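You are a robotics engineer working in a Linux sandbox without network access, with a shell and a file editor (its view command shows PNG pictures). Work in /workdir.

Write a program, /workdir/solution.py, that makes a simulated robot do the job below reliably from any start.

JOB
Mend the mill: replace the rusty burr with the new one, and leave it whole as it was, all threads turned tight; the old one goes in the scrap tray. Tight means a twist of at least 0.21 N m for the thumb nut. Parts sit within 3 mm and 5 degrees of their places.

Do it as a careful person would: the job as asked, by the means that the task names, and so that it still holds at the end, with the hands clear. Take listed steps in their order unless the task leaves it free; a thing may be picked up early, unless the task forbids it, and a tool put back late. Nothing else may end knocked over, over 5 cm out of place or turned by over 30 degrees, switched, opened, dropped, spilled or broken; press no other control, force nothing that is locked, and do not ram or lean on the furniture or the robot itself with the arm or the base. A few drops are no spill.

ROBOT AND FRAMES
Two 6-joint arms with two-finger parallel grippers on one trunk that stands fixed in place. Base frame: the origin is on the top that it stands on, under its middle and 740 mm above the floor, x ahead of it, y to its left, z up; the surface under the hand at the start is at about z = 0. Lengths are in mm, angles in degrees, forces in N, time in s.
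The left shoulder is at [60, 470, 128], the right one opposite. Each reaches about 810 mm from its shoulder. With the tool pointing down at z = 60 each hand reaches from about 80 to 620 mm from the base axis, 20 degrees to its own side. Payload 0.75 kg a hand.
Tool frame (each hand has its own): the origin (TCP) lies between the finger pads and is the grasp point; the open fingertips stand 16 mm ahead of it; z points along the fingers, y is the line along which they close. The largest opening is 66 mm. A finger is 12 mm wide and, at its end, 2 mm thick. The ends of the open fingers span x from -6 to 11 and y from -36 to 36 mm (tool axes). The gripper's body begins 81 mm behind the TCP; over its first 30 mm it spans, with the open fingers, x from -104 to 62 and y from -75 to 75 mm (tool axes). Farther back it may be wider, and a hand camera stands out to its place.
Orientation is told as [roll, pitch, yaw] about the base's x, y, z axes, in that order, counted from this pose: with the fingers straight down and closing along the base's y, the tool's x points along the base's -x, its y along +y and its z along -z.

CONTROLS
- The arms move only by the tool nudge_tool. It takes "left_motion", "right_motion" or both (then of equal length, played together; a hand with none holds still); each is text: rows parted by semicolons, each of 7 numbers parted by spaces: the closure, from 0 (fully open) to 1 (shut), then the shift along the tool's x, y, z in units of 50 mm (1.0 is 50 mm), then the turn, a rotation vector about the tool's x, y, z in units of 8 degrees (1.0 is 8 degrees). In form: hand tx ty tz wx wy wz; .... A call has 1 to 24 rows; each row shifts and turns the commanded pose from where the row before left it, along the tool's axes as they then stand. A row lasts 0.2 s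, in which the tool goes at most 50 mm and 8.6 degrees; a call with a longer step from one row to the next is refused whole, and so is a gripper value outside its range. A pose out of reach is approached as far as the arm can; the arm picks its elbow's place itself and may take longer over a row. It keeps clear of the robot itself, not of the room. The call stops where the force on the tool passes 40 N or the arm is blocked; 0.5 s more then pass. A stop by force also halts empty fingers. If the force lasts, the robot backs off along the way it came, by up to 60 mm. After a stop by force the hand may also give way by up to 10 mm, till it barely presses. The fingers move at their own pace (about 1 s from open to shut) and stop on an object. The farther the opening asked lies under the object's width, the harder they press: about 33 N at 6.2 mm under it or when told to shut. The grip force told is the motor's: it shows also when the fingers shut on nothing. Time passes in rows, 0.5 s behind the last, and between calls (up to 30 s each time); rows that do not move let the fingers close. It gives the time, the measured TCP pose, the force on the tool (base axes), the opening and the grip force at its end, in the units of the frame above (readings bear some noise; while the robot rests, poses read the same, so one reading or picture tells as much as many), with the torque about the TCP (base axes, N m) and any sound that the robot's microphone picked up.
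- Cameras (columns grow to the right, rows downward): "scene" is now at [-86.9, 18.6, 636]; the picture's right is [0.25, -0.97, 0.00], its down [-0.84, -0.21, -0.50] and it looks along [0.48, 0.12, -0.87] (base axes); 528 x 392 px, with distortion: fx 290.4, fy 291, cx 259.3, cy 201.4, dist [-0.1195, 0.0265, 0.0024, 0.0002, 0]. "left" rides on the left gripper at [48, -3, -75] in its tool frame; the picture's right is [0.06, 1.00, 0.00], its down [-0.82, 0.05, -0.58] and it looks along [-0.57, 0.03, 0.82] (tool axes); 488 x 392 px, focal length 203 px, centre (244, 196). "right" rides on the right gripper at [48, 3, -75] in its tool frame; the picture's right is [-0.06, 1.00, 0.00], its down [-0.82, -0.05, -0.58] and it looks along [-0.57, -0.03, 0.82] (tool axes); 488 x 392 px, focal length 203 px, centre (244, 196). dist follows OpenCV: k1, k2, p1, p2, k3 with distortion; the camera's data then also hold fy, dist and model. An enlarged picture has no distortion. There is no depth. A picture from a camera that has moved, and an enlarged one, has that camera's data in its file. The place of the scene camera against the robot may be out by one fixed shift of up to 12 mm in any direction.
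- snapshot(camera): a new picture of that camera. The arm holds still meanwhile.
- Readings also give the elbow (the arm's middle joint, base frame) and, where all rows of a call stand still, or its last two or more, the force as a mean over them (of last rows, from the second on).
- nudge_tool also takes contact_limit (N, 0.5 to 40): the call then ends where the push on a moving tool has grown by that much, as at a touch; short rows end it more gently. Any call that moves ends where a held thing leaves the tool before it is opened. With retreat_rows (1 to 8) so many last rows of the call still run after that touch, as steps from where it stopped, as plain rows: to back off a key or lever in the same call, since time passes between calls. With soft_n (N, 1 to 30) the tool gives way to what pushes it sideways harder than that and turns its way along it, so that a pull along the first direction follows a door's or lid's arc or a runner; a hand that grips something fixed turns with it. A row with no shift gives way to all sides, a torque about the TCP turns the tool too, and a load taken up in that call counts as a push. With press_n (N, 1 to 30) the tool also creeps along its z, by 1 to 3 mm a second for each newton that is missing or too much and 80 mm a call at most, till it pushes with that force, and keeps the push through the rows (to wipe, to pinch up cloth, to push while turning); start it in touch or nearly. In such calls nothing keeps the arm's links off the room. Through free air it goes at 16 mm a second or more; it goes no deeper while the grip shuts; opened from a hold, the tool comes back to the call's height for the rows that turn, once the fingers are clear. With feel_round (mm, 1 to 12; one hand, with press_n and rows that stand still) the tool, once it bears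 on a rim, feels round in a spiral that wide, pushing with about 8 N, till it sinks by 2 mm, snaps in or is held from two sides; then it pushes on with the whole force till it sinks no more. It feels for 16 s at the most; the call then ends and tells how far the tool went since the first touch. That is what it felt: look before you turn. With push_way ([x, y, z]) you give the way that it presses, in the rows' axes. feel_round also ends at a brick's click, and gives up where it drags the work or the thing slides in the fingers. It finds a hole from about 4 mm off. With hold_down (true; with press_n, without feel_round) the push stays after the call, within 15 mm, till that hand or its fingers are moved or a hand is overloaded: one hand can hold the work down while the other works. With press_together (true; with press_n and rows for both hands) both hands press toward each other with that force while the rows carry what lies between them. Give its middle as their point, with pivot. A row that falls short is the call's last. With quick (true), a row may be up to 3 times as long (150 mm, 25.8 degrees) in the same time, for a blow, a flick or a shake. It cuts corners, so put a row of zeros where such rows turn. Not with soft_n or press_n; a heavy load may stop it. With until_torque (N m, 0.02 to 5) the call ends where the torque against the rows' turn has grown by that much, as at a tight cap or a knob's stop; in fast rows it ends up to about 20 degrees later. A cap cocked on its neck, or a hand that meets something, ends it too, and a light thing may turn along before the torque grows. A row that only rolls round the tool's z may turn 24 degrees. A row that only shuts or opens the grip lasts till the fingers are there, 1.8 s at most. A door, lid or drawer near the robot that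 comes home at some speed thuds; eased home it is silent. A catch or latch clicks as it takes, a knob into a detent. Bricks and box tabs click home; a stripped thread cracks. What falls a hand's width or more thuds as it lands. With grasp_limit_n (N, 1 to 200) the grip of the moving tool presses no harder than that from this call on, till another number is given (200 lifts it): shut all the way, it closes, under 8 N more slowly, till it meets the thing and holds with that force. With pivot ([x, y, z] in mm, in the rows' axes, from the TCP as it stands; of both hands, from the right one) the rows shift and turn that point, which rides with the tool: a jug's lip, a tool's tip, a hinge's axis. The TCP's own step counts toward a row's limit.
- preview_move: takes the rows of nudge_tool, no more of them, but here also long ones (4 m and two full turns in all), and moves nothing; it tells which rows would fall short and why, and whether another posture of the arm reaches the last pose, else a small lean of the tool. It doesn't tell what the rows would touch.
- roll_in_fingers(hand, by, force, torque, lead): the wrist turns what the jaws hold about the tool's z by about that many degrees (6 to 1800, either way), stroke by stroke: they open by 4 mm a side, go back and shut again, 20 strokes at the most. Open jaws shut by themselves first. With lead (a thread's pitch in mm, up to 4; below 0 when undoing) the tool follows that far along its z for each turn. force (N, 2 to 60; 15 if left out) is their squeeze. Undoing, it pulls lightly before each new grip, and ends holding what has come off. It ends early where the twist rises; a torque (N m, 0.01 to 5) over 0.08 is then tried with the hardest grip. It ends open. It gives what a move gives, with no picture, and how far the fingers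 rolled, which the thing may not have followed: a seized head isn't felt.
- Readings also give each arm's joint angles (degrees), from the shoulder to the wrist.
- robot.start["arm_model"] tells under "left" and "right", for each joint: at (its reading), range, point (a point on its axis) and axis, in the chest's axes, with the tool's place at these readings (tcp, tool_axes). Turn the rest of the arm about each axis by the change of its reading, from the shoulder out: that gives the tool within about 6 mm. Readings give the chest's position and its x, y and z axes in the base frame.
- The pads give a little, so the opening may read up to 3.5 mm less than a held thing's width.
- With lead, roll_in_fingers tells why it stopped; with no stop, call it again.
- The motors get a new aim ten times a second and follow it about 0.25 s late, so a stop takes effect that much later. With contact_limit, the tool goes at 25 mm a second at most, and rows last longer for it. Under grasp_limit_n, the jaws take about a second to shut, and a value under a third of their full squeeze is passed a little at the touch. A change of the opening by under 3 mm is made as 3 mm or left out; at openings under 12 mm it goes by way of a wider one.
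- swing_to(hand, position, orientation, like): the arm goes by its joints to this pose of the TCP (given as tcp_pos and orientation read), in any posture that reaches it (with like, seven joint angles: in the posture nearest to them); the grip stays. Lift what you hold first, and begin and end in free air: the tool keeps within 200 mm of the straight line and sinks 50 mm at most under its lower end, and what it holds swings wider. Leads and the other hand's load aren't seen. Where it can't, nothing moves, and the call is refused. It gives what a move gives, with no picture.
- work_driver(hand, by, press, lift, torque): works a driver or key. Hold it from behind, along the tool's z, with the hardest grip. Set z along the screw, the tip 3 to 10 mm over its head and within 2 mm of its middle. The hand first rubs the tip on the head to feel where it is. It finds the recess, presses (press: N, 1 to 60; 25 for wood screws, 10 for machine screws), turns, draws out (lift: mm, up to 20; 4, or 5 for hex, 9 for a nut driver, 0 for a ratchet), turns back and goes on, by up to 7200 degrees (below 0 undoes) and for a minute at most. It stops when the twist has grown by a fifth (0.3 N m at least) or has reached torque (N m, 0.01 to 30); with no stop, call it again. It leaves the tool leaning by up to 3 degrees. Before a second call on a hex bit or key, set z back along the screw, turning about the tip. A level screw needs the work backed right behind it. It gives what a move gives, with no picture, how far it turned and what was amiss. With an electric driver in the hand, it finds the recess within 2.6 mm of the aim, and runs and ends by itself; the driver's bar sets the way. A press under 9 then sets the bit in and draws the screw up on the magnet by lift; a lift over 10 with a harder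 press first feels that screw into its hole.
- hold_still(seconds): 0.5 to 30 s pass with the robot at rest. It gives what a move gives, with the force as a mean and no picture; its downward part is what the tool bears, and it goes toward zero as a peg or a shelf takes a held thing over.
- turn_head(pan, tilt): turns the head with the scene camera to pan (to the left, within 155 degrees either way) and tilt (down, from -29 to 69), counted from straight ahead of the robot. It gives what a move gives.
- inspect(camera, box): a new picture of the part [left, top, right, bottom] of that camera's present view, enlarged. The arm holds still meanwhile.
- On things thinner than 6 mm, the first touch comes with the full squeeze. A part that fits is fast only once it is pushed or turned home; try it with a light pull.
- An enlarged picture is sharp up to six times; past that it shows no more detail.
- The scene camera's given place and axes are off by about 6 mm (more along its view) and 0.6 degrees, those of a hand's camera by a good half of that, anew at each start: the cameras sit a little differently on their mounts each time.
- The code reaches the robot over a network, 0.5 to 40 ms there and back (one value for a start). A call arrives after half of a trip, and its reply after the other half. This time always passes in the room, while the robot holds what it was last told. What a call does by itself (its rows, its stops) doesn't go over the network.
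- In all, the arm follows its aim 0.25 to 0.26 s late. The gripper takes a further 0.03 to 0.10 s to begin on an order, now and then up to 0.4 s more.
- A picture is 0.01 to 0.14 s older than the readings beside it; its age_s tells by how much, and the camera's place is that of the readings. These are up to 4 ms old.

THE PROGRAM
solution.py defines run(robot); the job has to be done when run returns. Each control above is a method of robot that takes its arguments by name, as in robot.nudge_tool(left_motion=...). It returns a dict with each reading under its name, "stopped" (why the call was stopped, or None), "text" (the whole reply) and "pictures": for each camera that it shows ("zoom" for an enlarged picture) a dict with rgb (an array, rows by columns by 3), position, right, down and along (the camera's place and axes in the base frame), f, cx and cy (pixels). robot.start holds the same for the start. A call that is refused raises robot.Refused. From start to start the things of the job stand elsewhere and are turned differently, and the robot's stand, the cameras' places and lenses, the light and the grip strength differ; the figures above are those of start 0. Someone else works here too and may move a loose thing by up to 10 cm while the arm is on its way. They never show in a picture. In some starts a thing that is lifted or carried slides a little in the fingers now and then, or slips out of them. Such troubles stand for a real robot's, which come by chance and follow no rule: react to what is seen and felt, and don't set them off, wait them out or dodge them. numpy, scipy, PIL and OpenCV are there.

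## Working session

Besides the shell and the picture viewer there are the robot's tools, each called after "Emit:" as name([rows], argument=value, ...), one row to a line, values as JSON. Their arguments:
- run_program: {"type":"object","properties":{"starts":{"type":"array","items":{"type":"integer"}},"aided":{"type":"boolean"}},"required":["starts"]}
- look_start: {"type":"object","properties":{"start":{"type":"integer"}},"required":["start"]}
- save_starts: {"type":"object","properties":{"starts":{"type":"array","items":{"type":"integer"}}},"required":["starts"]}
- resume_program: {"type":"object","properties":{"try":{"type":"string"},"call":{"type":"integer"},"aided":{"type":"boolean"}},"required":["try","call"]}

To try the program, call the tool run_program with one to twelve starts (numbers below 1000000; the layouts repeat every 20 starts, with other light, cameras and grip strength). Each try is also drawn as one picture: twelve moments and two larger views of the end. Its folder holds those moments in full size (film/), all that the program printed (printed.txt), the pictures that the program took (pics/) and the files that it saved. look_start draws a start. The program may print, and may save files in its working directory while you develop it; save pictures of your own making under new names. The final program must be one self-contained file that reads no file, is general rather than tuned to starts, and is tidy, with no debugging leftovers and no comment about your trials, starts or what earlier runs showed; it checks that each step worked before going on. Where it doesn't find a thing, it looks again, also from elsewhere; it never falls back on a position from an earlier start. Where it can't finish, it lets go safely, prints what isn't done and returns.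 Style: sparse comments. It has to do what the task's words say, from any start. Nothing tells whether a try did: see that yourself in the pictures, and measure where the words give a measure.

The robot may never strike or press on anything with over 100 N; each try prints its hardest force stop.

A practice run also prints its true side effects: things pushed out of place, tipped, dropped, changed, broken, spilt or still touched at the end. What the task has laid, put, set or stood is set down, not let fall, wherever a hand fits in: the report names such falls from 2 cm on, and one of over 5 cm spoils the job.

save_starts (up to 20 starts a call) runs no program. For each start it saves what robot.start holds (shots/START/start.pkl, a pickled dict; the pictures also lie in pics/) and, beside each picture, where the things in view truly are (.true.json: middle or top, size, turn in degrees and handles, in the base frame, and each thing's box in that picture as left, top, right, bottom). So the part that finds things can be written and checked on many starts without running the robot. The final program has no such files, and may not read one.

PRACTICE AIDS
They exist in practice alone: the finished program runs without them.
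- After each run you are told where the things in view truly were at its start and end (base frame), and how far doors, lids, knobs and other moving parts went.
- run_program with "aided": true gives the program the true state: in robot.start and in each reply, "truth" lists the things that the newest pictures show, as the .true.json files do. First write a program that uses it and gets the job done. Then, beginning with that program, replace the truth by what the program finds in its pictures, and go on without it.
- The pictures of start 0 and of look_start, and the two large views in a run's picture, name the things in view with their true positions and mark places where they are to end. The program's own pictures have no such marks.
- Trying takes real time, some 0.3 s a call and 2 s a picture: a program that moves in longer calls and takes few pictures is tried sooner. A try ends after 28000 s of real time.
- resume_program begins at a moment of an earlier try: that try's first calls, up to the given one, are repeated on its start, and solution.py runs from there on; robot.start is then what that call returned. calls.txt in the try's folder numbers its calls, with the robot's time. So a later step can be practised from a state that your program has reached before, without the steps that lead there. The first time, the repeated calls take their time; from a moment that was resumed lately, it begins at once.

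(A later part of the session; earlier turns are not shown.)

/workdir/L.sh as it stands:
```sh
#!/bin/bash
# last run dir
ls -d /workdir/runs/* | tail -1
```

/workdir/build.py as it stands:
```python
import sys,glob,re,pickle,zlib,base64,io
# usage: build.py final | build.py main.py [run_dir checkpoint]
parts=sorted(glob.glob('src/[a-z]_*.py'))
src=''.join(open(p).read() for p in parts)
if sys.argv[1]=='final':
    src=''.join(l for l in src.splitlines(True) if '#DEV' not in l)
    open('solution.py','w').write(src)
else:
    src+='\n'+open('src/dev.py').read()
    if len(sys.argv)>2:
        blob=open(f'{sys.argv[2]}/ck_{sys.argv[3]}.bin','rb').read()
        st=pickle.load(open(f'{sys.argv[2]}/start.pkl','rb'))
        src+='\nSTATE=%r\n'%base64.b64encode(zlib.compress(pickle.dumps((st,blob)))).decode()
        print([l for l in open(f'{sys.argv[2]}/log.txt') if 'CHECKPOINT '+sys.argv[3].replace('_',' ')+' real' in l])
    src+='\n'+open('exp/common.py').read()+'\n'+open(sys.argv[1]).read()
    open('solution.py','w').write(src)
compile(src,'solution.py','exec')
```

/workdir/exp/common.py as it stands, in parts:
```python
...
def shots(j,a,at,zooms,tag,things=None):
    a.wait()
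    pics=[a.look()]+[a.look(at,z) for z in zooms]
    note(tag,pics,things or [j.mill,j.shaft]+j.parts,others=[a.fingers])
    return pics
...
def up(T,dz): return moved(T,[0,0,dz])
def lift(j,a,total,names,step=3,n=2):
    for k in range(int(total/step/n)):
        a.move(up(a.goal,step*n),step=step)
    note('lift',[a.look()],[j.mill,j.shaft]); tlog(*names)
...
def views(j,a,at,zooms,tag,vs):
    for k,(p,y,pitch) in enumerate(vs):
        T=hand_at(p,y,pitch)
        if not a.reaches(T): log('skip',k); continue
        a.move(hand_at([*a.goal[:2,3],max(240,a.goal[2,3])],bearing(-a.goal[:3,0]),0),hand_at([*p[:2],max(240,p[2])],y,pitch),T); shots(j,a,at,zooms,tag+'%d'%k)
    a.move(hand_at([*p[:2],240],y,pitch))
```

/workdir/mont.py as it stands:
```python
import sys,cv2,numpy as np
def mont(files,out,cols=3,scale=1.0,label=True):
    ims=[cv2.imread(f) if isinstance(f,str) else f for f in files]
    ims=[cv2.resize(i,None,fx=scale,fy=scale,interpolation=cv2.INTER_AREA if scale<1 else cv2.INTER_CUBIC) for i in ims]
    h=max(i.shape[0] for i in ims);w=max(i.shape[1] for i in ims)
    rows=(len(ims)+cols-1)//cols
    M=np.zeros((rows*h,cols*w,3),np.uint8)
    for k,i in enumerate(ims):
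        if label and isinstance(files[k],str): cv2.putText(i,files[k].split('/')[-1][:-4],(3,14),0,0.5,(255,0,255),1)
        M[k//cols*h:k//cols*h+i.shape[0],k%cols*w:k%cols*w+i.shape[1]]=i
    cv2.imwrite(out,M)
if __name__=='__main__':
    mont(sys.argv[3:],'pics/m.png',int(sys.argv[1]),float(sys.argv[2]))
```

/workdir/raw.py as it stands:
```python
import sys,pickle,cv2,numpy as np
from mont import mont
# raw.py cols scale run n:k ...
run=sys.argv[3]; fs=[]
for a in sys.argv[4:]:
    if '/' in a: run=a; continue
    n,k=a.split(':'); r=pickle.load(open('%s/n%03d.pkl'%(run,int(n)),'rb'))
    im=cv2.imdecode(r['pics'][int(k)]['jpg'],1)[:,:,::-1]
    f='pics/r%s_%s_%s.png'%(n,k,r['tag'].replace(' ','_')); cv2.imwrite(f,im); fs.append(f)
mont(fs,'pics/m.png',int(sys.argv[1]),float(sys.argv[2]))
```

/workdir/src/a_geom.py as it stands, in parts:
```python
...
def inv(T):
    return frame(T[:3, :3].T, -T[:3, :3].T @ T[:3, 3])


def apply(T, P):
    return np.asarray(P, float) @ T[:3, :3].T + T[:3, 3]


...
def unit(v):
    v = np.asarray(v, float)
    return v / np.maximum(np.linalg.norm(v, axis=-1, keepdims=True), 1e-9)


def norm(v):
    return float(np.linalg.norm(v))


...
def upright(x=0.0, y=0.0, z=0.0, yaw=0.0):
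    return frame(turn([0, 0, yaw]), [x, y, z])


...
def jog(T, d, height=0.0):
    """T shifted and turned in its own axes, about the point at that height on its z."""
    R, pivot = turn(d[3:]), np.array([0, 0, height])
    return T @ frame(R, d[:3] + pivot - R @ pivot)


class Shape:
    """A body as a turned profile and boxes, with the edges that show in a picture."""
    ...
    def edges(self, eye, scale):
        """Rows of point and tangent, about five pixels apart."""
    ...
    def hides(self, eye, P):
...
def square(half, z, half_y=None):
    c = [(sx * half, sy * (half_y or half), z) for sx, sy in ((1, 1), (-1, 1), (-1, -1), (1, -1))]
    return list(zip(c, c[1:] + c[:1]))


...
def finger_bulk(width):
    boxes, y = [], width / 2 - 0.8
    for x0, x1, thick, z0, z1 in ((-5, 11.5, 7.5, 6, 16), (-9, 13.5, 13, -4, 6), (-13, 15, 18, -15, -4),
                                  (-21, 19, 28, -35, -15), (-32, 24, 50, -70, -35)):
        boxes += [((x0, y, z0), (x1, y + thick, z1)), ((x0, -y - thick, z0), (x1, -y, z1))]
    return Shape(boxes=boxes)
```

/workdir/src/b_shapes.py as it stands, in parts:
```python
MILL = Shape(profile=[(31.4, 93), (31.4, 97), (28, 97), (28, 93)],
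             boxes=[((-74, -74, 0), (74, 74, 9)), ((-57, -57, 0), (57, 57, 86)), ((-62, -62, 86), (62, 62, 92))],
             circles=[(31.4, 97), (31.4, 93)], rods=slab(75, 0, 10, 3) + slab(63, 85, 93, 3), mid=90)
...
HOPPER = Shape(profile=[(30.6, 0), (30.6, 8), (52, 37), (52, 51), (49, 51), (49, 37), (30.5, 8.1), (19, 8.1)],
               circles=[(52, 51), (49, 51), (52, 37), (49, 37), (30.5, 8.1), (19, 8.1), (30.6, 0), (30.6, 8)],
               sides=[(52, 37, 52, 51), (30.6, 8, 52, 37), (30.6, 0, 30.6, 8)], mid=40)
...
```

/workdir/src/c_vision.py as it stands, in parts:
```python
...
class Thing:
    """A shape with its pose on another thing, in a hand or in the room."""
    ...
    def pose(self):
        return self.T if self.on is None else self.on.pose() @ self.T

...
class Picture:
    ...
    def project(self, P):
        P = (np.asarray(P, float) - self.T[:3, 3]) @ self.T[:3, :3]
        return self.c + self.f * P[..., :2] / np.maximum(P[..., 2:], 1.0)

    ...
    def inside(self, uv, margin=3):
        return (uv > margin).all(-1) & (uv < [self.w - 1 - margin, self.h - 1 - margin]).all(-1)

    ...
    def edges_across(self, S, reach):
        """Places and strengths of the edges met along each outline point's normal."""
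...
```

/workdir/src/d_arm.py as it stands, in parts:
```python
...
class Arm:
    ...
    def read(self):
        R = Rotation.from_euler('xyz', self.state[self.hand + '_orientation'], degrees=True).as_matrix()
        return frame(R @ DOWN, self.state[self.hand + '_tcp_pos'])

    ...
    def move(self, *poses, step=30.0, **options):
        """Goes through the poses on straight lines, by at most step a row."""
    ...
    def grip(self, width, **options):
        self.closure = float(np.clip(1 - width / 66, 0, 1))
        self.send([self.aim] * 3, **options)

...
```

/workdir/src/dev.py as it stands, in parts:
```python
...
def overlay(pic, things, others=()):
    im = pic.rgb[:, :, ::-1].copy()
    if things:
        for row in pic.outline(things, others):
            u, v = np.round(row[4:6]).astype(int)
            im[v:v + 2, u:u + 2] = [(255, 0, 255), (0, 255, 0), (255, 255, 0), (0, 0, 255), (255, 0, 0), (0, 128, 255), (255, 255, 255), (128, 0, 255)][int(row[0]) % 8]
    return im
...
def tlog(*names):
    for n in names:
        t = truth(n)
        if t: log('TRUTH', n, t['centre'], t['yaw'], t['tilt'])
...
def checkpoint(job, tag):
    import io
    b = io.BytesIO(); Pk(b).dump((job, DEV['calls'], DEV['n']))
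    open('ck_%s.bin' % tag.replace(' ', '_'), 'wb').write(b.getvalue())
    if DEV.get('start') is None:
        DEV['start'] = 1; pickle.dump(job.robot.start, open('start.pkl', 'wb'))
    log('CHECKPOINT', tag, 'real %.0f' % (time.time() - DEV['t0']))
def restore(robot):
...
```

```bash
cd /workdir; R=$(./L.sh); cut -c1-150 $R/log.txt; python3 raw.py 4 0.9 $R 41:0 42:0 43:1 44:1 45:1 46:1 48:1 49:1 50:1 51:1 52:1 53:1 54:1 54:0 42:1 47:0
```

```text
[198]    . l 223.80 [261.97 152.39 284.8 ] [ -2.8   3.  -60.3] F [-4.7  7.  -7.2] T [-0.2  -0.16 -0.03] w 3.10 32.60 
[199]    . l 229.10 [298.16 640.82  87.41] [-2.8  3.9 36.6] F [1.6 0.5 2.5] T [-0.09  0.18 -0.04] w 3.10 32.00 
[200]    . l 230.10 [297.98 640.8   86.63] [-2.7  3.9 36.7] F [0.7 1.  1.9] T [-0.17  0.23 -0.03] w 3.10 33.30 
[202] NOTE 41 hopperheld
[202] TRUTH bean hopper [324.0, 598.0, 61.0] 16.00 2
[203]    . l 231.70 [299.1  639.28  68.2 ] [-2.6  3.9 36.7] F [0.4 1.4 3.5] T [-0.1   0.23  0.01] w 3.10 32.80 
[204]    . l 233.80 [301.38 641.24  49.83] [-2.6  3.5 36.9] F [1.3 0.9 0.8] T [ 0.18 -0.31  0.04] w 2.40 33.10 stopped in row 8 (left hand): the force
[205]    . l 235.10 [300.43 641.99  50.11] [-2.6  3.6 37.2] F [ 1.4  1.3 -0.4] T [ 0.2  -0.13 -0.01] w 24.50 0.00 
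[206]    . l 236.80 [296.92 638.25  94.96] [-2.9  4.7 36.7] F [ 1.1  0.  -5.6] T [ 0.11 -0.24  0.03] w 24.50 0.10 
[207]    . l 238.50 [296.9  639.17  95.67] [-2.9  4.6 36.7] F [-0.2  0.7 -4.9] T [ 0.12 -0.16 -0.01] w 66.00 0.20 
[208]    . l 239.60 [297.   639.27  95.87] [-2.9  4.6 36.7] F [ 0.5  0.7 -4.5] T [ 0.15 -0.14 -0.02] w 66.00 0.00 
[210] NOTE 42 hopperdown
[210] TRUTH bean hopper [330.0, 588.0, 26.0] 13.00 0
[211]    . l 241.50 [295.75 638.58 295.16] [-2.5  3.6 35.1] F [-5.1 -2.1 -5.9] T [ 0.09 -0.14  0.02] w 66.00 0.10 
[211] CHECKPOINT hopperdown real 99
[212]    . l 245.80 [210.95 138.88 226.45] [ -2.    3.6 -59.5] F [ 0.1 -1.1  3.3] T [0.19 0.16 0.04] w 66.00 0.10 
[213]    . l 246.90 [211.15 138.58 225.34] [ -2.    3.6 -59.5] F [ 1.2 -1.3  4. ] T [ 0.17  0.2  -0.01] w 66.00 0.00 
[215] NOTE 43 ring0
[216]    . l 249.10 [187.9  195.13 155.5 ] [ -5.  -26.3 -57.5] F [-0.4 -0.5  3.6] T [ 0.15  0.02 -0.02] w 66.00 0.00 
[217]    . l 250.10 [187.81 195.16 154.78] [ -5.1 -26.3 -57.5] F [-0.6  0.4  3.6] T [ 0.24  0.08 -0.05] w 66.00 0.00 
[219] NOTE 44 ring1
[220]    . l 251.20 [185.96 194.66 231.31] [ -5.1 -25.4 -57.8] F [ 0.7 -0.9 -4.1] T [-0.23 -0.05  0.03] w 66.00 0.20 
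[221]    . l 252.40 [191.16 185.49 170.63] [ -4.5 -21.5 -58. ] F [ 0.1 -1.   3.8] T [ 0.22  0.06 -0.02] w 66.00 0.20 
[222]    . l 254.90 [214.23 135.83 119.26] [ -4.2 -20.6 -57.6] F [-2.5  4.9 -0.5] T [ 0.25  0.09 -0.01] w 66.00 0.10 
[223]    . l 255.60 [215.74 130.98 120.81] [ -4.6 -21.3 -57.5] F [-2.4  4.   0.1] T [0.29 0.08 0.01] w 66.00 0.10 
[224]    . l 256.60 [215.84 130.8  121.02] [ -4.7 -21.4 -57.4] F [-2.3  3.9  0.9] T [ 0.23  0.07 -0.04] w 66.00 0.10 
[226] NOTE 45 atring
[226] CHECKPOINT atring real 113
[227]    . l 258.20 [216.1  130.35 120.22] [ -4.5 -21.3 -57.5] F [-3.6  5.2  0.2] T [-0.21 -0.16  0.02] w 52.00 33.20 
[228]    . l 259.30 [216.09 130.24 120.22] [ -4.5 -21.3 -57.5] F [-2.8  5.4  0.1] T [-0.18 -0.19  0.01] w 52.00 32.80 
[230] NOTE 46 ringgrip
[230] TRUTH ring burr [216.0, 133.0, 110.0] -81.00 0
[230] TRUTH rusty burr [216.0, 132.0, 111.0] -82.00 0
[231]    . l 260.30 [215.37 130.52 121.54] [ -4.4 -20.8 -57.6] F [ 0.5  0.2 -2.9] T [-0.23 -0.08  0.02] w 52.00 33.10 
[232]    . l 261.20 [215.09 131.   124.16] [ -4.3 -20.3 -57.6] F [ 1.7 -2.5 -8.1] T [-0.25 -0.1   0.  ] w 52.00 33.20 
[233]    . l 262.10 [215.29 130.71 129.37] [ -4.3 -20.3 -57.6] F [ 1.3 -0.7 -7.2] T [-0.28 -0.09  0.03] w 52.00 33.10 
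[234]    . l 263.00 [215.71 130.53 134.97] [ -4.3 -20.3 -57.6] F [ 0.6 -0.8 -8. ] T [-0.24 -0.05  0.05] w 52.00 32.90 
[235]    . l 263.90 [215.75 130.14 142.06] [ -4.3 -20.2 -57.6] F [ 1.2 -0.4 -8.1] T [-0.23 -0.08  0.03] w 52.00 33.00 
[236]    . l 264.90 [215.96 130.28 147.47] [ -4.4 -20.3 -57.6] F [ 1.1 -0.8 -7.3] T [-0.27 -0.04  0.  ] w 52.00 33.30 
[237] NOTE 47 lift
[237] TRUTH ring burr [216.0, 133.0, 137.0] -81.00 1
[237] TRUTH rusty burr [215.0, 132.0, 111.0] -82.00 0
[237] TRUTH coffee mill [216.0, 131.0, 99.0] -82.00 0
[238]    . l 267.60 [216.88 127.59 230.58] [ -4.5 -20.4 -58.5] F [ 0.2 -1.5 -6.3] T [-0.18 -0.15  0.01] w 52.00 32.50 
[239]    . l 268.60 [216.89 127.62 230.99] [ -4.6 -20.5 -58.5] F [ 0.7 -1.3 -6.5] T [-0.19 -0.14  0.  ] w 52.00 32.90 
[241] NOTE 48 ringup
[241] TRUTH ring burr [216.0, 130.0, 221.0] -81.00 1
[241] TRUTH rusty burr [215.0, 132.0, 111.0] -82.00 0
[241] TRUTH coffee mill [216.0, 131.0, 99.0] -82.00 0
[242]    . l 273.40 [329.51 495.69  70.05] [ -4.4 -21.   18.4] F [1.3 0.4 1.8] T [-0.03  0.19  0.03] w 52.00 32.40 
[243]    . l 274.40 [329.23 495.66  68.81] [ -4.3 -20.8  18.4] F [-1.4  0.2  1.1] T [ 0.05  0.16 -0.03] w 52.00 32.50 
[245] NOTE 49 ringheld
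[245] TRUTH ring burr [328.0, 496.0, 59.0] -5.00 2
[246]    . l 276.00 [328.89 496.48  50.81] [ -4.4 -21.1  19.1] F [0.4 1.2 1.8] T [-0.07  0.23  0.05] w 52.00 32.30 
[247]    . l 278.20 [330.27 496.55  26.35] [ -3.6 -21.   18.5] F [ 1.1  0.1 -3.4] T [ 0.1  -0.4  -0.07] w 52.00 33.30 stopped in row 8 (left hand): th
[248]    . l 279.50 [330.33 495.28  26.48] [ -3.5 -21.1  18.9] F [ 5.2  0.6 -2.2] T [-0.05  0.01  0.03] w 66.00 0.00 
[249]    . l 281.30 [325.31 494.84  72.35] [ -3.8 -20.4  19. ] F [ 0.8 -0.4 -5.4] T [ 0.07 -0.23 -0.05] w 66.00 0.00 
[250]    . l 282.40 [325.52 494.82  72.56] [ -3.8 -20.4  19.1] F [ 0.6 -0.2 -5.6] T [ 0.08 -0.29 -0.01] w 66.00 0.00 
[251]    . l 283.40 [325.62 494.8   72.88] [ -3.8 -20.5  19.1] F [-0.2 -0.5 -4.3] T [ 0.04 -0.26 -0.05] w 66.00 0.10 
[253] NOTE 50 ringdown
[253] TRUTH ring burr [329.0, 497.0, 17.0] -5.00 0
[254]    . l 285.40 [325.04 498.18 266.81] [ -4.2 -21.1  17. ] F [-1.  -0.2 -2.6] T [-0.06 -0.2  -0.01] w 66.00 0.00 
[254] CHECKPOINT ringdown real 157
[255]    . l 289.50 [209.62 139.33 225.9 ] [ -1.7   3.6 -59.2] F [ 0.3 -0.7  3.2] T [0.16 0.16 0.  ] w 66.00 0.00 
[256]    . l 290.50 [209.82 139.23 225.42] [ -1.7   3.5 -59.3] F [-0.1 -0.3  3.3] T [0.18 0.16 0.  ] w 66.00 0.10 
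[258] NOTE 51 burr0
[259]    . l 292.90 [185.23 192.26 141.9 ] [ -4.4 -26.5 -57.5] F [ 0.8 -0.4  3.9] T [ 0.18  0.05 -0.04] w 66.00 0.10 
[260]    . l 293.90 [185.43 192.78 140.49] [ -4.4 -26.5 -57.5] F [-0.6 -1.2  2.4] T [ 0.25  0.05 -0.04] w 66.00 0.10 
[262] NOTE 52 burr1
[263]    . l 297.70 [192.52 179.98 119.63] [ -8.9 -46.9 -55. ] F [2.2 0.4 3. ] T [ 0.16  0.17 -0.07] w 66.00 0.20 
[264]    . l 298.80 [192.25 180.09 119.08] [ -8.8 -46.9 -54.9] F [2.4 0.7 2.5] T [ 0.11  0.18 -0.11] w 66.00 0.00 
[266] NOTE 53 burr2
[267]    . l 300.10 [189.15 185.26 230.46] [ -7.4 -45.4 -55.1] F [ 0.8 -0.5 -4.2] T [-0.2  -0.12  0.01] w 66.00 0.00 
[268]    . l 301.30 [192.36 185.63 169.78] [ -4.6 -31.8 -56.9] F [-0.2 -0.3  0.9] T [-0.17 -0.18  0.01] w 66.00 0.10 
[269]    . l 303.80 [212.97 138.04 111.32] [ -4.7 -30.9 -56.8] F [-4.2  7.8  3.4] T [ 0.2   0.28 -0.16] w 66.00 0.10 
[270]    . l 304.50 [214.54 134.45 114.82] [ -5.1 -31.3 -56.6] F [-2.7  4.  -1.5] T [-0.19 -0.16 -0.01] w 66.00 0.00 
[271]    . l 305.20 [214.82 134.42 114.94] [ -5.5 -31.3 -56.5] F [-1.4  0.3 -2.2] T [-0.01 -0.09 -0.04] w 66.00 0.10 
[272]    . l 306.30 [214.91 134.3  115.25] [ -5.5 -31.3 -56.4] F [-1.8  1.7 -1.8] T [-0.01 -0.07 -0.03] w 66.00 0.00 
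[274] NOTE 54 atburr
[274] CHECKPOINT atburr real 177
```

View /workdir/pics/m.png

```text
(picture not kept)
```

```bash
cd /workdir; cat > exp/d7.py <<'EOF'
def run(robot):
    j=restore(robot); a=j.arm; robot=j.robot; ring,hopper,crank,nut=j.parts; yaw=j.yaw
    az=j.az; u=np.array([np.cos(np.radians(az)),np.sin(np.radians(az)),0]); m=j.anchor[:3,3]; v=np.cross([0,0,1],u)
    a.grip(0); shots(j,a,m+[0,0,110],[2],'burrgrip'); tlog('rusty burr','coffee mill')
    for k in range(3): lift(j,a,36,['rusty burr','coffee mill'],step=3,n=4)
    shots(j,a,m+[0,0,200],[2,4],'burrup'); tlog('rusty burr','coffee mill')
    checkpoint(j,'burrup')
    a.move(up(a.goal,25),step=8)
    views(j,a,m+[0,0,97],[4],'bare',[(m-u*60+v*40+[0,0,200],az,10),(m-u*90+v*40+[0,0,150],az,30)])
EOF
python3 build.py exp/d7.py runs/016_start0 atburr
```

```text
['[274] CHECKPOINT atburr real 177\n']
```

Emit:
resume_program(try="016_start0", call=274, aided=true)

```text
start 0: the program ran to its end; ended at 332 s after 30 calls; force stops 0; side effects: none; picture: runs/017_start0/film.png
truly, at the start (base frame, mm): coffee mill middle [216.0, 131.0, 99.0], turned -82.0 degrees; new burr middle [223.0, 348.0, 23.0], turned 4.0 degrees; ring burr middle [216.0, 131.0, 110.0], turned -82.0 degrees; bean hopper middle [216.0, 131.0, 145.0], turned -82.0 degrees; mill crank middle [222.0, 89.0, 196.0], turned -82.0 degrees; thumb nut middle [216.0, 131.0, 196.0], turned -82.0 degrees; rusty burr middle [216.0, 131.0, 111.0], turned -82.0 degrees; mill scrap top [301.0, -48.0, 4.0], turned -77.0 degrees; small yellow t-shirt middle [298.0, -461.0, 32.0], its own corners (two of the hem, then the upper outer ends) [[219.0, -465.0, 1.0], [291.0, -457.0, 1.0], [347.0, -559.0, 1.0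], [243.0, -384.0, 1.0]], the middle of its top edge [382.0, -484.0, 5.0], 21% lying open; spare part board middle [252.0, 314.0, 5.0], turned -102.0 degrees; coffee mill leaflet middle [548.0, 131.0, 133.0], turned -95.0 degrees
truly, at the end (base frame, mm): coffee mill middle [216.0, 131.0, 99.0], turned -82.0 degrees; new burr middle [223.0, 348.0, 23.0], turned 4.0 degrees; ring burr middle [329.0, 497.0, 17.0], turned -5.0 degrees; bean hopper middle [331.0, 597.0, 26.0], turned 12.0 degrees; rusty burr middle [178.0, 211.0, 21.0], turned -17.0 degrees; mill scrap top [301.0, -48.0, 4.0], turned -77.0 degrees; spare part board middle [252.0, 314.0, 5.0], turned -102.0 degrees; small yellow t-shirt middle [298.0, -461.0, 32.0], its own corners (two of the hem, then the upper outer ends) [[219.0, -465.0, 1.0], [291.0, -457.0, 1.0], [347.0, -559.0, 1.0], [243.0, -384.0, 1.0]], the middle of its top edge [382.0, -484.0, 5.0], 21% lying open; scrap tray middle [301.0, -48.0, 12.0], turned -77.0 degrees; coffee mill leaflet middle [548.0, 131.0, 133.0], turned -95.0 degrees
```

```bash
cd /workdir; R=$(./L.sh); cut -c1-150 $R/log.txt; python3 raw.py 4 0.9 $R 55:1 56:0 57:0 59:0 59:1 59:2 60:1 61:1
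```

```text
[275]    . l 307.90 [214.82 132.99 117.4 ] [ -5.9 -31.3 -56.2] F [ 0.9 -2.6  0. ] T [0.18 0.14 0.  ] w 37.40 32.60 
[276]    . l 308.90 [214.82 132.99 117.4 ] [ -5.9 -31.3 -56.2] F [ 0.6 -3.1  0.5] T [ 0.23  0.16 -0.06] w 37.40 31.80 
[278] NOTE 55 burrgrip
[278] TRUTH rusty burr [216.0, 131.0, 111.0] -83.00 0
[278] TRUTH coffee mill [216.0, 131.0, 99.0] -82.00 0
[279]    . l 310.30 [214.37 133.46 122.87] [ -5.8 -30.9 -56.2] F [ 2.3 -4.4 -8.9] T [-0.33 -0.12  0.02] w 37.40 33.60 
[280]    . l 311.60 [214.48 133.29 135.37] [ -5.8 -30.7 -56.2] F [ 1.3 -1.  -7. ] T [-0.25 -0.04  0.09] w 37.40 32.80 
[281]    . l 313.00 [214.65 133.34 147.8 ] [ -5.8 -30.7 -56.2] F [ 0.7 -2.6 -7.6] T [-0.19 -0.13  0.04] w 37.40 32.90 
[282] NOTE 56 lift
[282] TRUTH rusty burr [216.0, 132.0, 141.0] -83.00 0
[282] TRUTH coffee mill [216.0, 131.0, 99.0] -82.00 0
[283]    . l 314.30 [214.81 133.18 160.22] [ -5.8 -30.7 -56.2] F [ 1.8 -0.5 -6.2] T [-0.24 -0.09  0.02] w 37.40 32.80 
[284]    . l 315.70 [214.43 133.16 171.58] [ -5.7 -30.6 -56.8] F [ 0.9 -2.2 -7.2] T [-0.24 -0.09  0.03] w 37.40 32.80 
[285]    . l 317.00 [215.02 132.63 183.65] [ -5.8 -30.5 -56.8] F [ 1.3 -0.5 -5.9] T [-0.27 -0.03  0.05] w 37.40 33.40 
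[286] NOTE 57 lift
[286] TRUTH rusty burr [216.0, 131.0, 177.0] -83.00 1
[286] TRUTH coffee mill [216.0, 131.0, 99.0] -82.00 0
[287]    . l 318.40 [215.07 132.44 194.51] [ -5.8 -30.2 -56.8] F [-1.3  4.  -7.3] T [-0.15 -0.06  0.  ] w 37.40 32.80 
[288]    . l 319.80 [215.28 131.08 207.63] [ -5.9 -30.4 -56.9] F [ 1.3 -1.2 -5.6] T [-0.14 -0.04 -0.04] w 37.40 32.90 
[289]    . l 321.30 [215.35 131.01 219.49] [ -6.  -30.6 -56.7] F [ 1.5 -1.4 -5.6] T [-0.23 -0.08  0.04] w 37.40 32.60 
[290] NOTE 58 lift
[290] TRUTH rusty burr [216.0, 129.0, 213.0] -83.00 0
[290] TRUTH coffee mill [216.0, 131.0, 99.0] -82.00 0
[291]    . l 322.30 [215.34 130.91 219.91] [ -6.  -30.7 -56.7] F [ 1.5 -1.  -5.2] T [-0.2  -0.08  0.03] w 37.40 32.60 
[294] NOTE 59 burrup
[294] TRUTH rusty burr [216.0, 129.0, 214.0] -83.00 0
[294] TRUTH coffee mill [216.0, 131.0, 99.0] -82.00 0
[294] CHECKPOINT burrup real 110
[295]    . l 323.70 [215.13 130.76 244.45] [ -5.9 -30.5 -57.3] F [ 0.7 -1.7 -5.5] T [-0.18 -0.13  0.02] w 37.40 33.00 
[296]    . l 326.30 [229.01 198.96 203.57] [ -3.9  -6.8 -58.9] F [ 2.1 -3.3  1.4] T [ 0.22  0.09 -0.03] w 37.40 33.20 
[297]    . l 327.30 [228.8  198.96 202.27] [ -3.9  -6.8 -58.9] F [ 2.7 -3.2  1.9] T [0.21 0.13 0.02] w 37.40 32.70 
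[299] NOTE 60 bare0
[300]    . l 330.20 [215.03 224.69 161.16] [ -6.3 -27.4 -57. ] F [-2.2  1.5 -2. ] T [-0.15 -0.21  0.04] w 0.00 24.70 stopped in row 9 (left hand): the
[301]    . l 331.20 [215.31 224.41 161.38] [ -6.3 -27.6 -57. ] F [ 1.3 -0.1  0.9] T [ 0.14  0.22 -0.04] w 0.00 24.80 
[303] NOTE 61 bare1
[304]    . l 332.40 [215.77 226.28 234.49] [ -6.4 -26.9 -57.6] F [ 0.5 -0.7 -4.2] T [-0.14 -0.08  0.07] w 0.00 24.70 
```

View /workdir/pics/m.png

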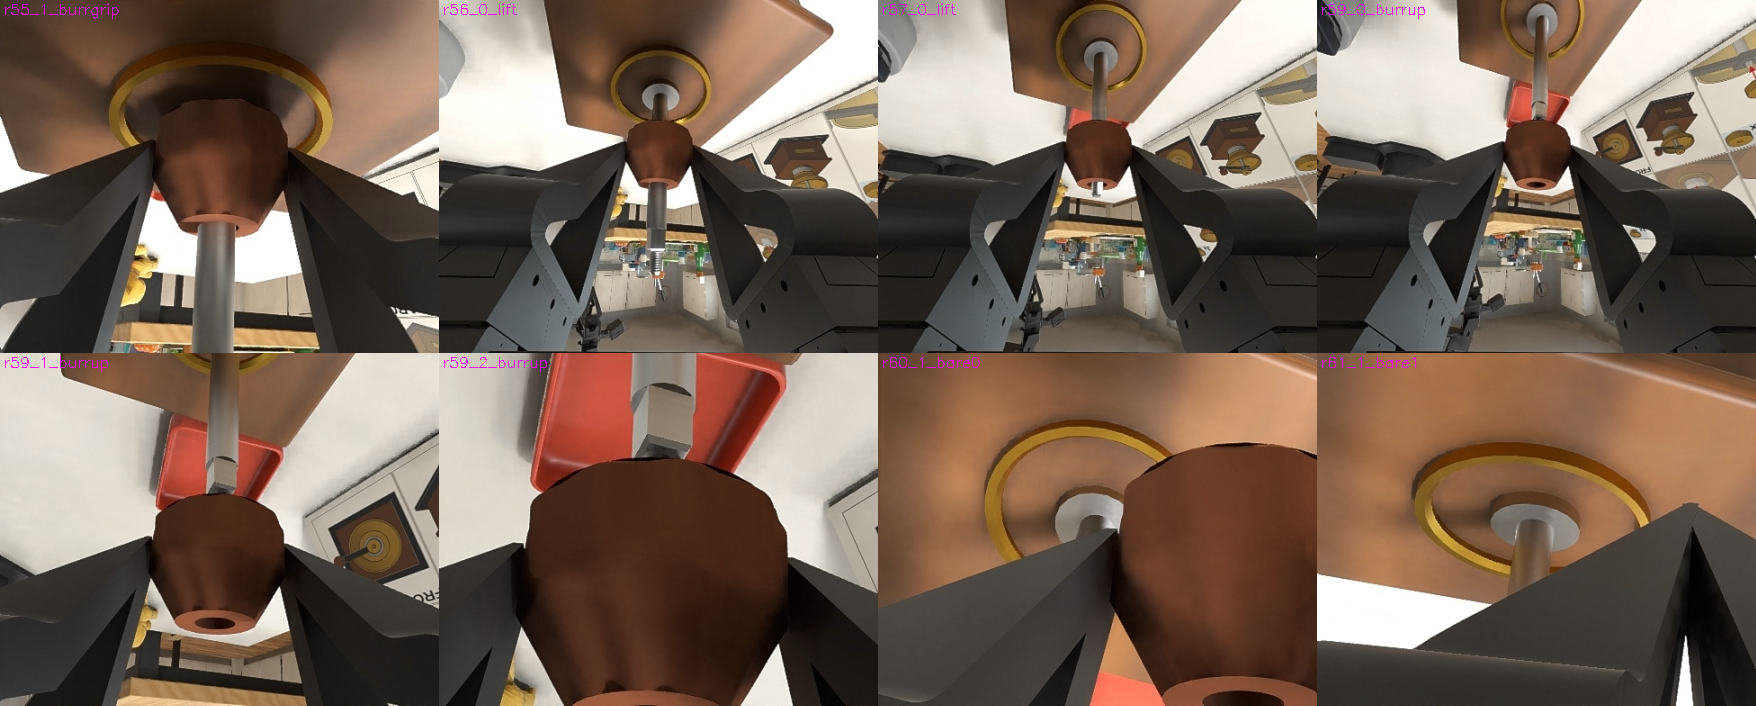

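```bash
cd /workdir; python3 - <<'EOF'
import pickle,cv2,numpy as np
from mont import mont
ims=[]
for run,n in [('017',55),('017',56),('017',57),('017',58),('017',59),('017',60)]:
    r=pickle.load(open('runs/%s_start0/n%03d.pkl'%(run,n),'rb'))
    im=cv2.imdecode(r['pics'][0]['jpg'],1)[:,:,::-1][110:250,170:320]
    im=cv2.resize(im,None,fx=3,fy=3,interpolation=cv2.INTER_CUBIC); im=(255*(im/255.)**0.6).astype(np.uint8)
    im[::60,:]=(255,0,255); ims.append(im)
mont(ims,'pics/m.png',3,1)
EOF
grep -n "stopped in row 9" runs/017_start0/log.txt | cut -c150-; cat runs/017_start0/printed.txt | tail; python3 - <<'EOF'
import pickle
r=pickle.load(open('/workdir/runs/017_start0/n061.pkl','rb'))
print([t for t in r['truth'] if 'burr' in t['name']])
EOF
```

```text
 the held thing left the tool; the commanded pose is now the measured one heard: thud stopped in row 9 (left hand): the held thing left the tool; the commanded pose is now the measured one
[{'name': 'new burr', 'centre': [223.0, 348.0, 23.0], 'size': [38.0, 36.0, 28.0], 'yaw': 4.0, 'tilt': 0, 'foot_top_z': [9.0, 37.0]}, {'name': 'ring burr', 'centre': [329.0, 497.0, 17.0], 'size': [54.0, 54.0, 34.0], 'yaw': -5.0, 'tilt': 0, 'foot_top_z': [0.0, 34.0]}, {'name': 'rusty burr', 'centre': [178.0, 211.0, 21.0], 'size': [38.0, 36.0, 28.0], 'yaw': -17.0, 'tilt': 27, 'foot_top_z': [-3.0, 45.0]}]
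```

View /workdir/pics/m.png

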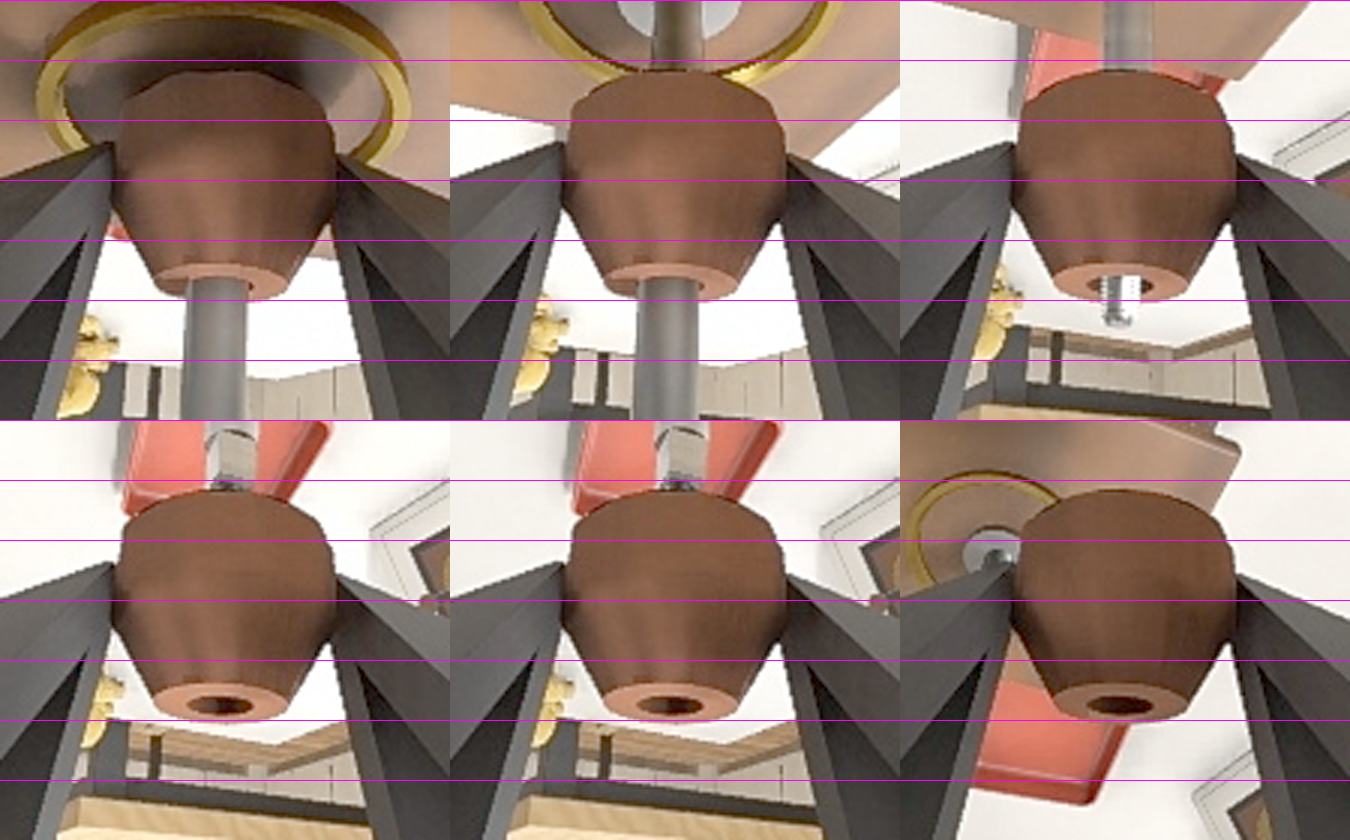

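```bash
cd /workdir; cat > lib.py <<'EOF'
import glob,pickle,cv2,numpy as np,os
_src=''.join(open(p).read() for p in sorted(glob.glob('/workdir/src/[a-z]_*.py')))
exec(compile(_src,'src','exec'))
exec(open('/workdir/src/dev.py').read())
def log(*a): print(*a)
from mont import mont
def load(run,n):
    if '/' not in str(run): run=glob.glob('/workdir/runs/%03d_*'%int(run))[0]
    r=pickle.load(open('%s/n%03d.pkl'%(run,n),'rb')); pics=[]
    for p in r['pics']:
        T=p['T']; pic=Picture(dict(rgb=cv2.imdecode(p['jpg'],1),f=p['f'],cx=p['c'][0]+.5,cy=p['c'][1]+.5,right=T[:3,0],down=T[:3,1],along=T[:3,2],position=T[:3,3]),T); pics.append(pic)
    r['P']=pics; r['poses']=dict(r['things']+r['others'])
    r['fingers']=[Thing('fingers',finger_bulk(r['width'][0]),r['poses']['fingers'])] if r['width'] else []
    return r
def bundle(build,x0,sig,widths=(4,2.5,1.5,1,1)):
    """build(x)-> list of (pics,things,others)"""
    names=list(x0); x=np.array([x0[n] for n in names],float); xs=x.copy(); prior=np.diag([sig[n]**-2. for n in names])
    def pts(x,masks=None):
        out=[];ms=[];k=0
        for pics,things,others in build(dict(zip(names,x))):
            for pic in pics:
                S=[]
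                for t in things:
                    T=t.pose(); eye=apply(inv(T),pic.T[:3,3])
                    if masks is None: sc=pic.f/max(norm(eye-[0,0,t.shape.mid]),60)
                    else: sc=masks[k][1]
                    E=t.shape.edges(eye,sc); P=apply(T,E[:,:3]); uv=pic.project(P)
                    if masks is None:
                        m=pic.inside(uv)
                        for o in list(things)+list(others):
                            Io=inv(o.pose()); m&=~o.shape.hides(apply(Io,pic.T[:3,3]),apply(Io,P))
                        ms.append((m,sc,uv))
                    else:
                        m=masks[k][0]
                        if len(m)!=len(uv): uv=masks[k][2]; E=np.zeros((len(m),6))
                    k+=1
                    al=unit(pic.project(apply(T,E[:,:3]+.1*E[:,3:]))-uv)
                    S.append(np.c_[np.zeros((len(uv),4)),uv,al[:,1],-al[:,0]][m])
                out.append((pic,np.vstack(S)))
        return out,ms
    for w in widths:
        V,ms=pts(x); S=np.vstack([s for _,s in V])
        met=[p.edges_across(s,int(3*w+2)) for p,s in V if len(s)]; at,st=(np.vstack([m[k] for m in met]) for k in (0,1))
        J=np.array([((np.vstack([s for _,s in pts(x+e,ms)[0]])[:,4:6]-S[:,4:6])*S[:,6:8]).sum(1) for e in 1e-4*np.eye(len(x))]).T/1e-4
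        J[np.abs(J)>200]=0
        d=np.zeros(len(at))
        for _ in range(6):
            like=st*np.exp(-.5*((at-d[:,None])/w)**2); tot=like.sum(1)+1e-9; W=J.T*tot/(tot+.15)/(4*w*w); H=W@J+prior
            step=np.linalg.solve(H,W@((like*at).sum(1)/tot-d)-prior@(x-xs)); x=x+step; d=d+J@step
    sd=np.sqrt(np.diag(np.linalg.inv(H)))
    print('match',like.max(1).mean())
    return dict(zip(names,x)),dict(zip(names,sd))
def posevars(x0,sig,name,spread):
    for k,s in enumerate(spread):
        if s: x0[name+'.%d'%k]=0; sig[name+'.%d'%k]=s
def posed(x,name,T,mid): return jog(T,np.array([x.get(name+'.%d'%k,0) for k in range(6)]),mid)
EOF
cat > geo3.py <<'EOF'
from lib import *
recs={n:load(r,n) for r,n in [(16,43),(16,44),(16,45),(16,51),(16,52),(16,53),(16,54),(17,56),(17,57),(17,59),(15,34),(15,35),(15,36)]}
dims=dict(so=31.4,si=28.3,sz=97,cr=12,cz=97,shr=4.95,sq=3.5,sqz0=178,sqz1=186.5,sqz2=187.5,tr=3,tip=2,rr=27,rc=25.3,rcz=32.3,ri=15.5,br=18.5,bz=12,bz0=0,bt=10,bh=5.4)
x0=dict(dims); sig={k:1.0 for k in dims}
for n in recs: posevars(x0,sig,'m%d'%n,[3,3,3,1,1,1])
posevars(x0,sig,'ring',[2,2,0,0,0,0]); posevars(x0,sig,'burr',[1,1,0,0,0,0])
def build(x):
    g=type('G',(),x)
    mill=Shape(profile=[(g.so,93),(g.so,g.sz),(g.si,g.sz),(g.si,93),(g.cr,93),(g.cr,g.cz),(5,g.cz)],boxes=MILL.boxes,circles=[(g.so,g.sz),(g.so,93),(g.si,g.sz),(g.si,93),(g.cr,g.cz),(g.cr,93)],rods=MILL.rods,mid=90)
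    s=g.sq
    shaft=Shape(profile=[(g.shr,97),(g.shr,g.sqz0),(3,g.sqz0),(3,197),(g.tip,198),(0,198)],boxes=[((-s+.2,-s+.2,178),(s-.2,s-.2,g.sqz1))],sides=[(g.shr,100,g.shr,g.sqz0),(g.tr,189,g.tr,196.5)],circles=[(g.shr,g.sqz0),(g.tip,198)],
        lines=square(s,g.sqz1)+[((a*s,b*s,g.sqz0),(a*s,b*s,g.sqz1)) for a in (-1,1) for b in (-1,1)],mid=170)
    ring=Shape(profile=[(g.rr,0),(g.rr,g.rcz),(g.rc,34),(g.ri,34),(g.ri,25)],circles=[(g.rr,g.rcz),(g.rc,34),(g.ri,34)],sides=[(g.rr,5,g.rr,g.rcz)],mid=30)
    burr=Shape(profile=[(g.br,g.bz0),(g.br,g.bz),(g.bt,28),(g.bh,28),(g.bh,0)],circles=[(g.br,g.bz0),(g.bt,28),(g.bh,28)],sides=[(g.br,g.bz0,g.br,g.bz),(g.br,g.bz,g.bt,28)],mid=14)
    out=[]
    for n,r in recs.items():
        M=Thing('mill',mill,posed(x,'m%d'%n,r['poses']['mill'],140)); th=[M,Thing('shaft',shaft,np.eye(4),M)]; ot=list(r['fingers'])
        if n<40: th.append(Thing('hopper',HOPPER,upright(z=119),M))
        if n<46: th.append(Thing('ring',ring,posed(x,'ring',upright(z=93),0) if n>40 else upright(z=93),M))
        if n<55: th.append(Thing('burr',burr,posed(x,'burr',upright(z=97),0),M))
        else: ot.append(Thing('b',burr,upright(z={56:127,57:163,59:200}[n]),M))
        out.append((r['P'],th,ot))
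    return out
x,sd=bundle(build,x0,sig,(6,4,2.5,1.5,1,1))
for k in x:
    if k[0]!='m': print(k,'%.2f +- %.2f'%(x[k],sd[k]))
mont([overlay(p[-1],t,o) for p,t,o in build(x)][:12],'pics/m.png',4,0.9)
EOF
time python3 geo3.py
```

```text
match 0.7478200223171246
so 31.53 +- 0.03
si 28.98 +- 0.03
sz 97.00 +- 0.03
cr 11.92 +- 0.13
cz 97.05 +- 0.38
shr 4.99 +- 0.01
sq 3.52 +- 0.02
sqz0 178.13 +- 0.05
sqz1 188.17 +- 0.05
sqz2 187.50 +- 1.00
tr 2.85 +- 0.04
tip 2.95 +- 0.04
rr 27.02 +- 0.04
rc 25.55 +- 0.04
rcz 31.97 +- 0.08
ri 15.31 +- 0.04
br 18.67 +- 0.05
bz 14.26 +- 0.21
bz0 0.30 +- 0.06
bt 10.79 +- 0.04
bh 5.42 +- 0.06
ring.0 -1.35 +- 0.07
ring.1 0.47 +- 0.04
burr.0 -0.31 +- 0.06
burr.1 0.01 +- 0.03
real	0m38.229s
user	0m39.026s
sys	0m0.211s
```

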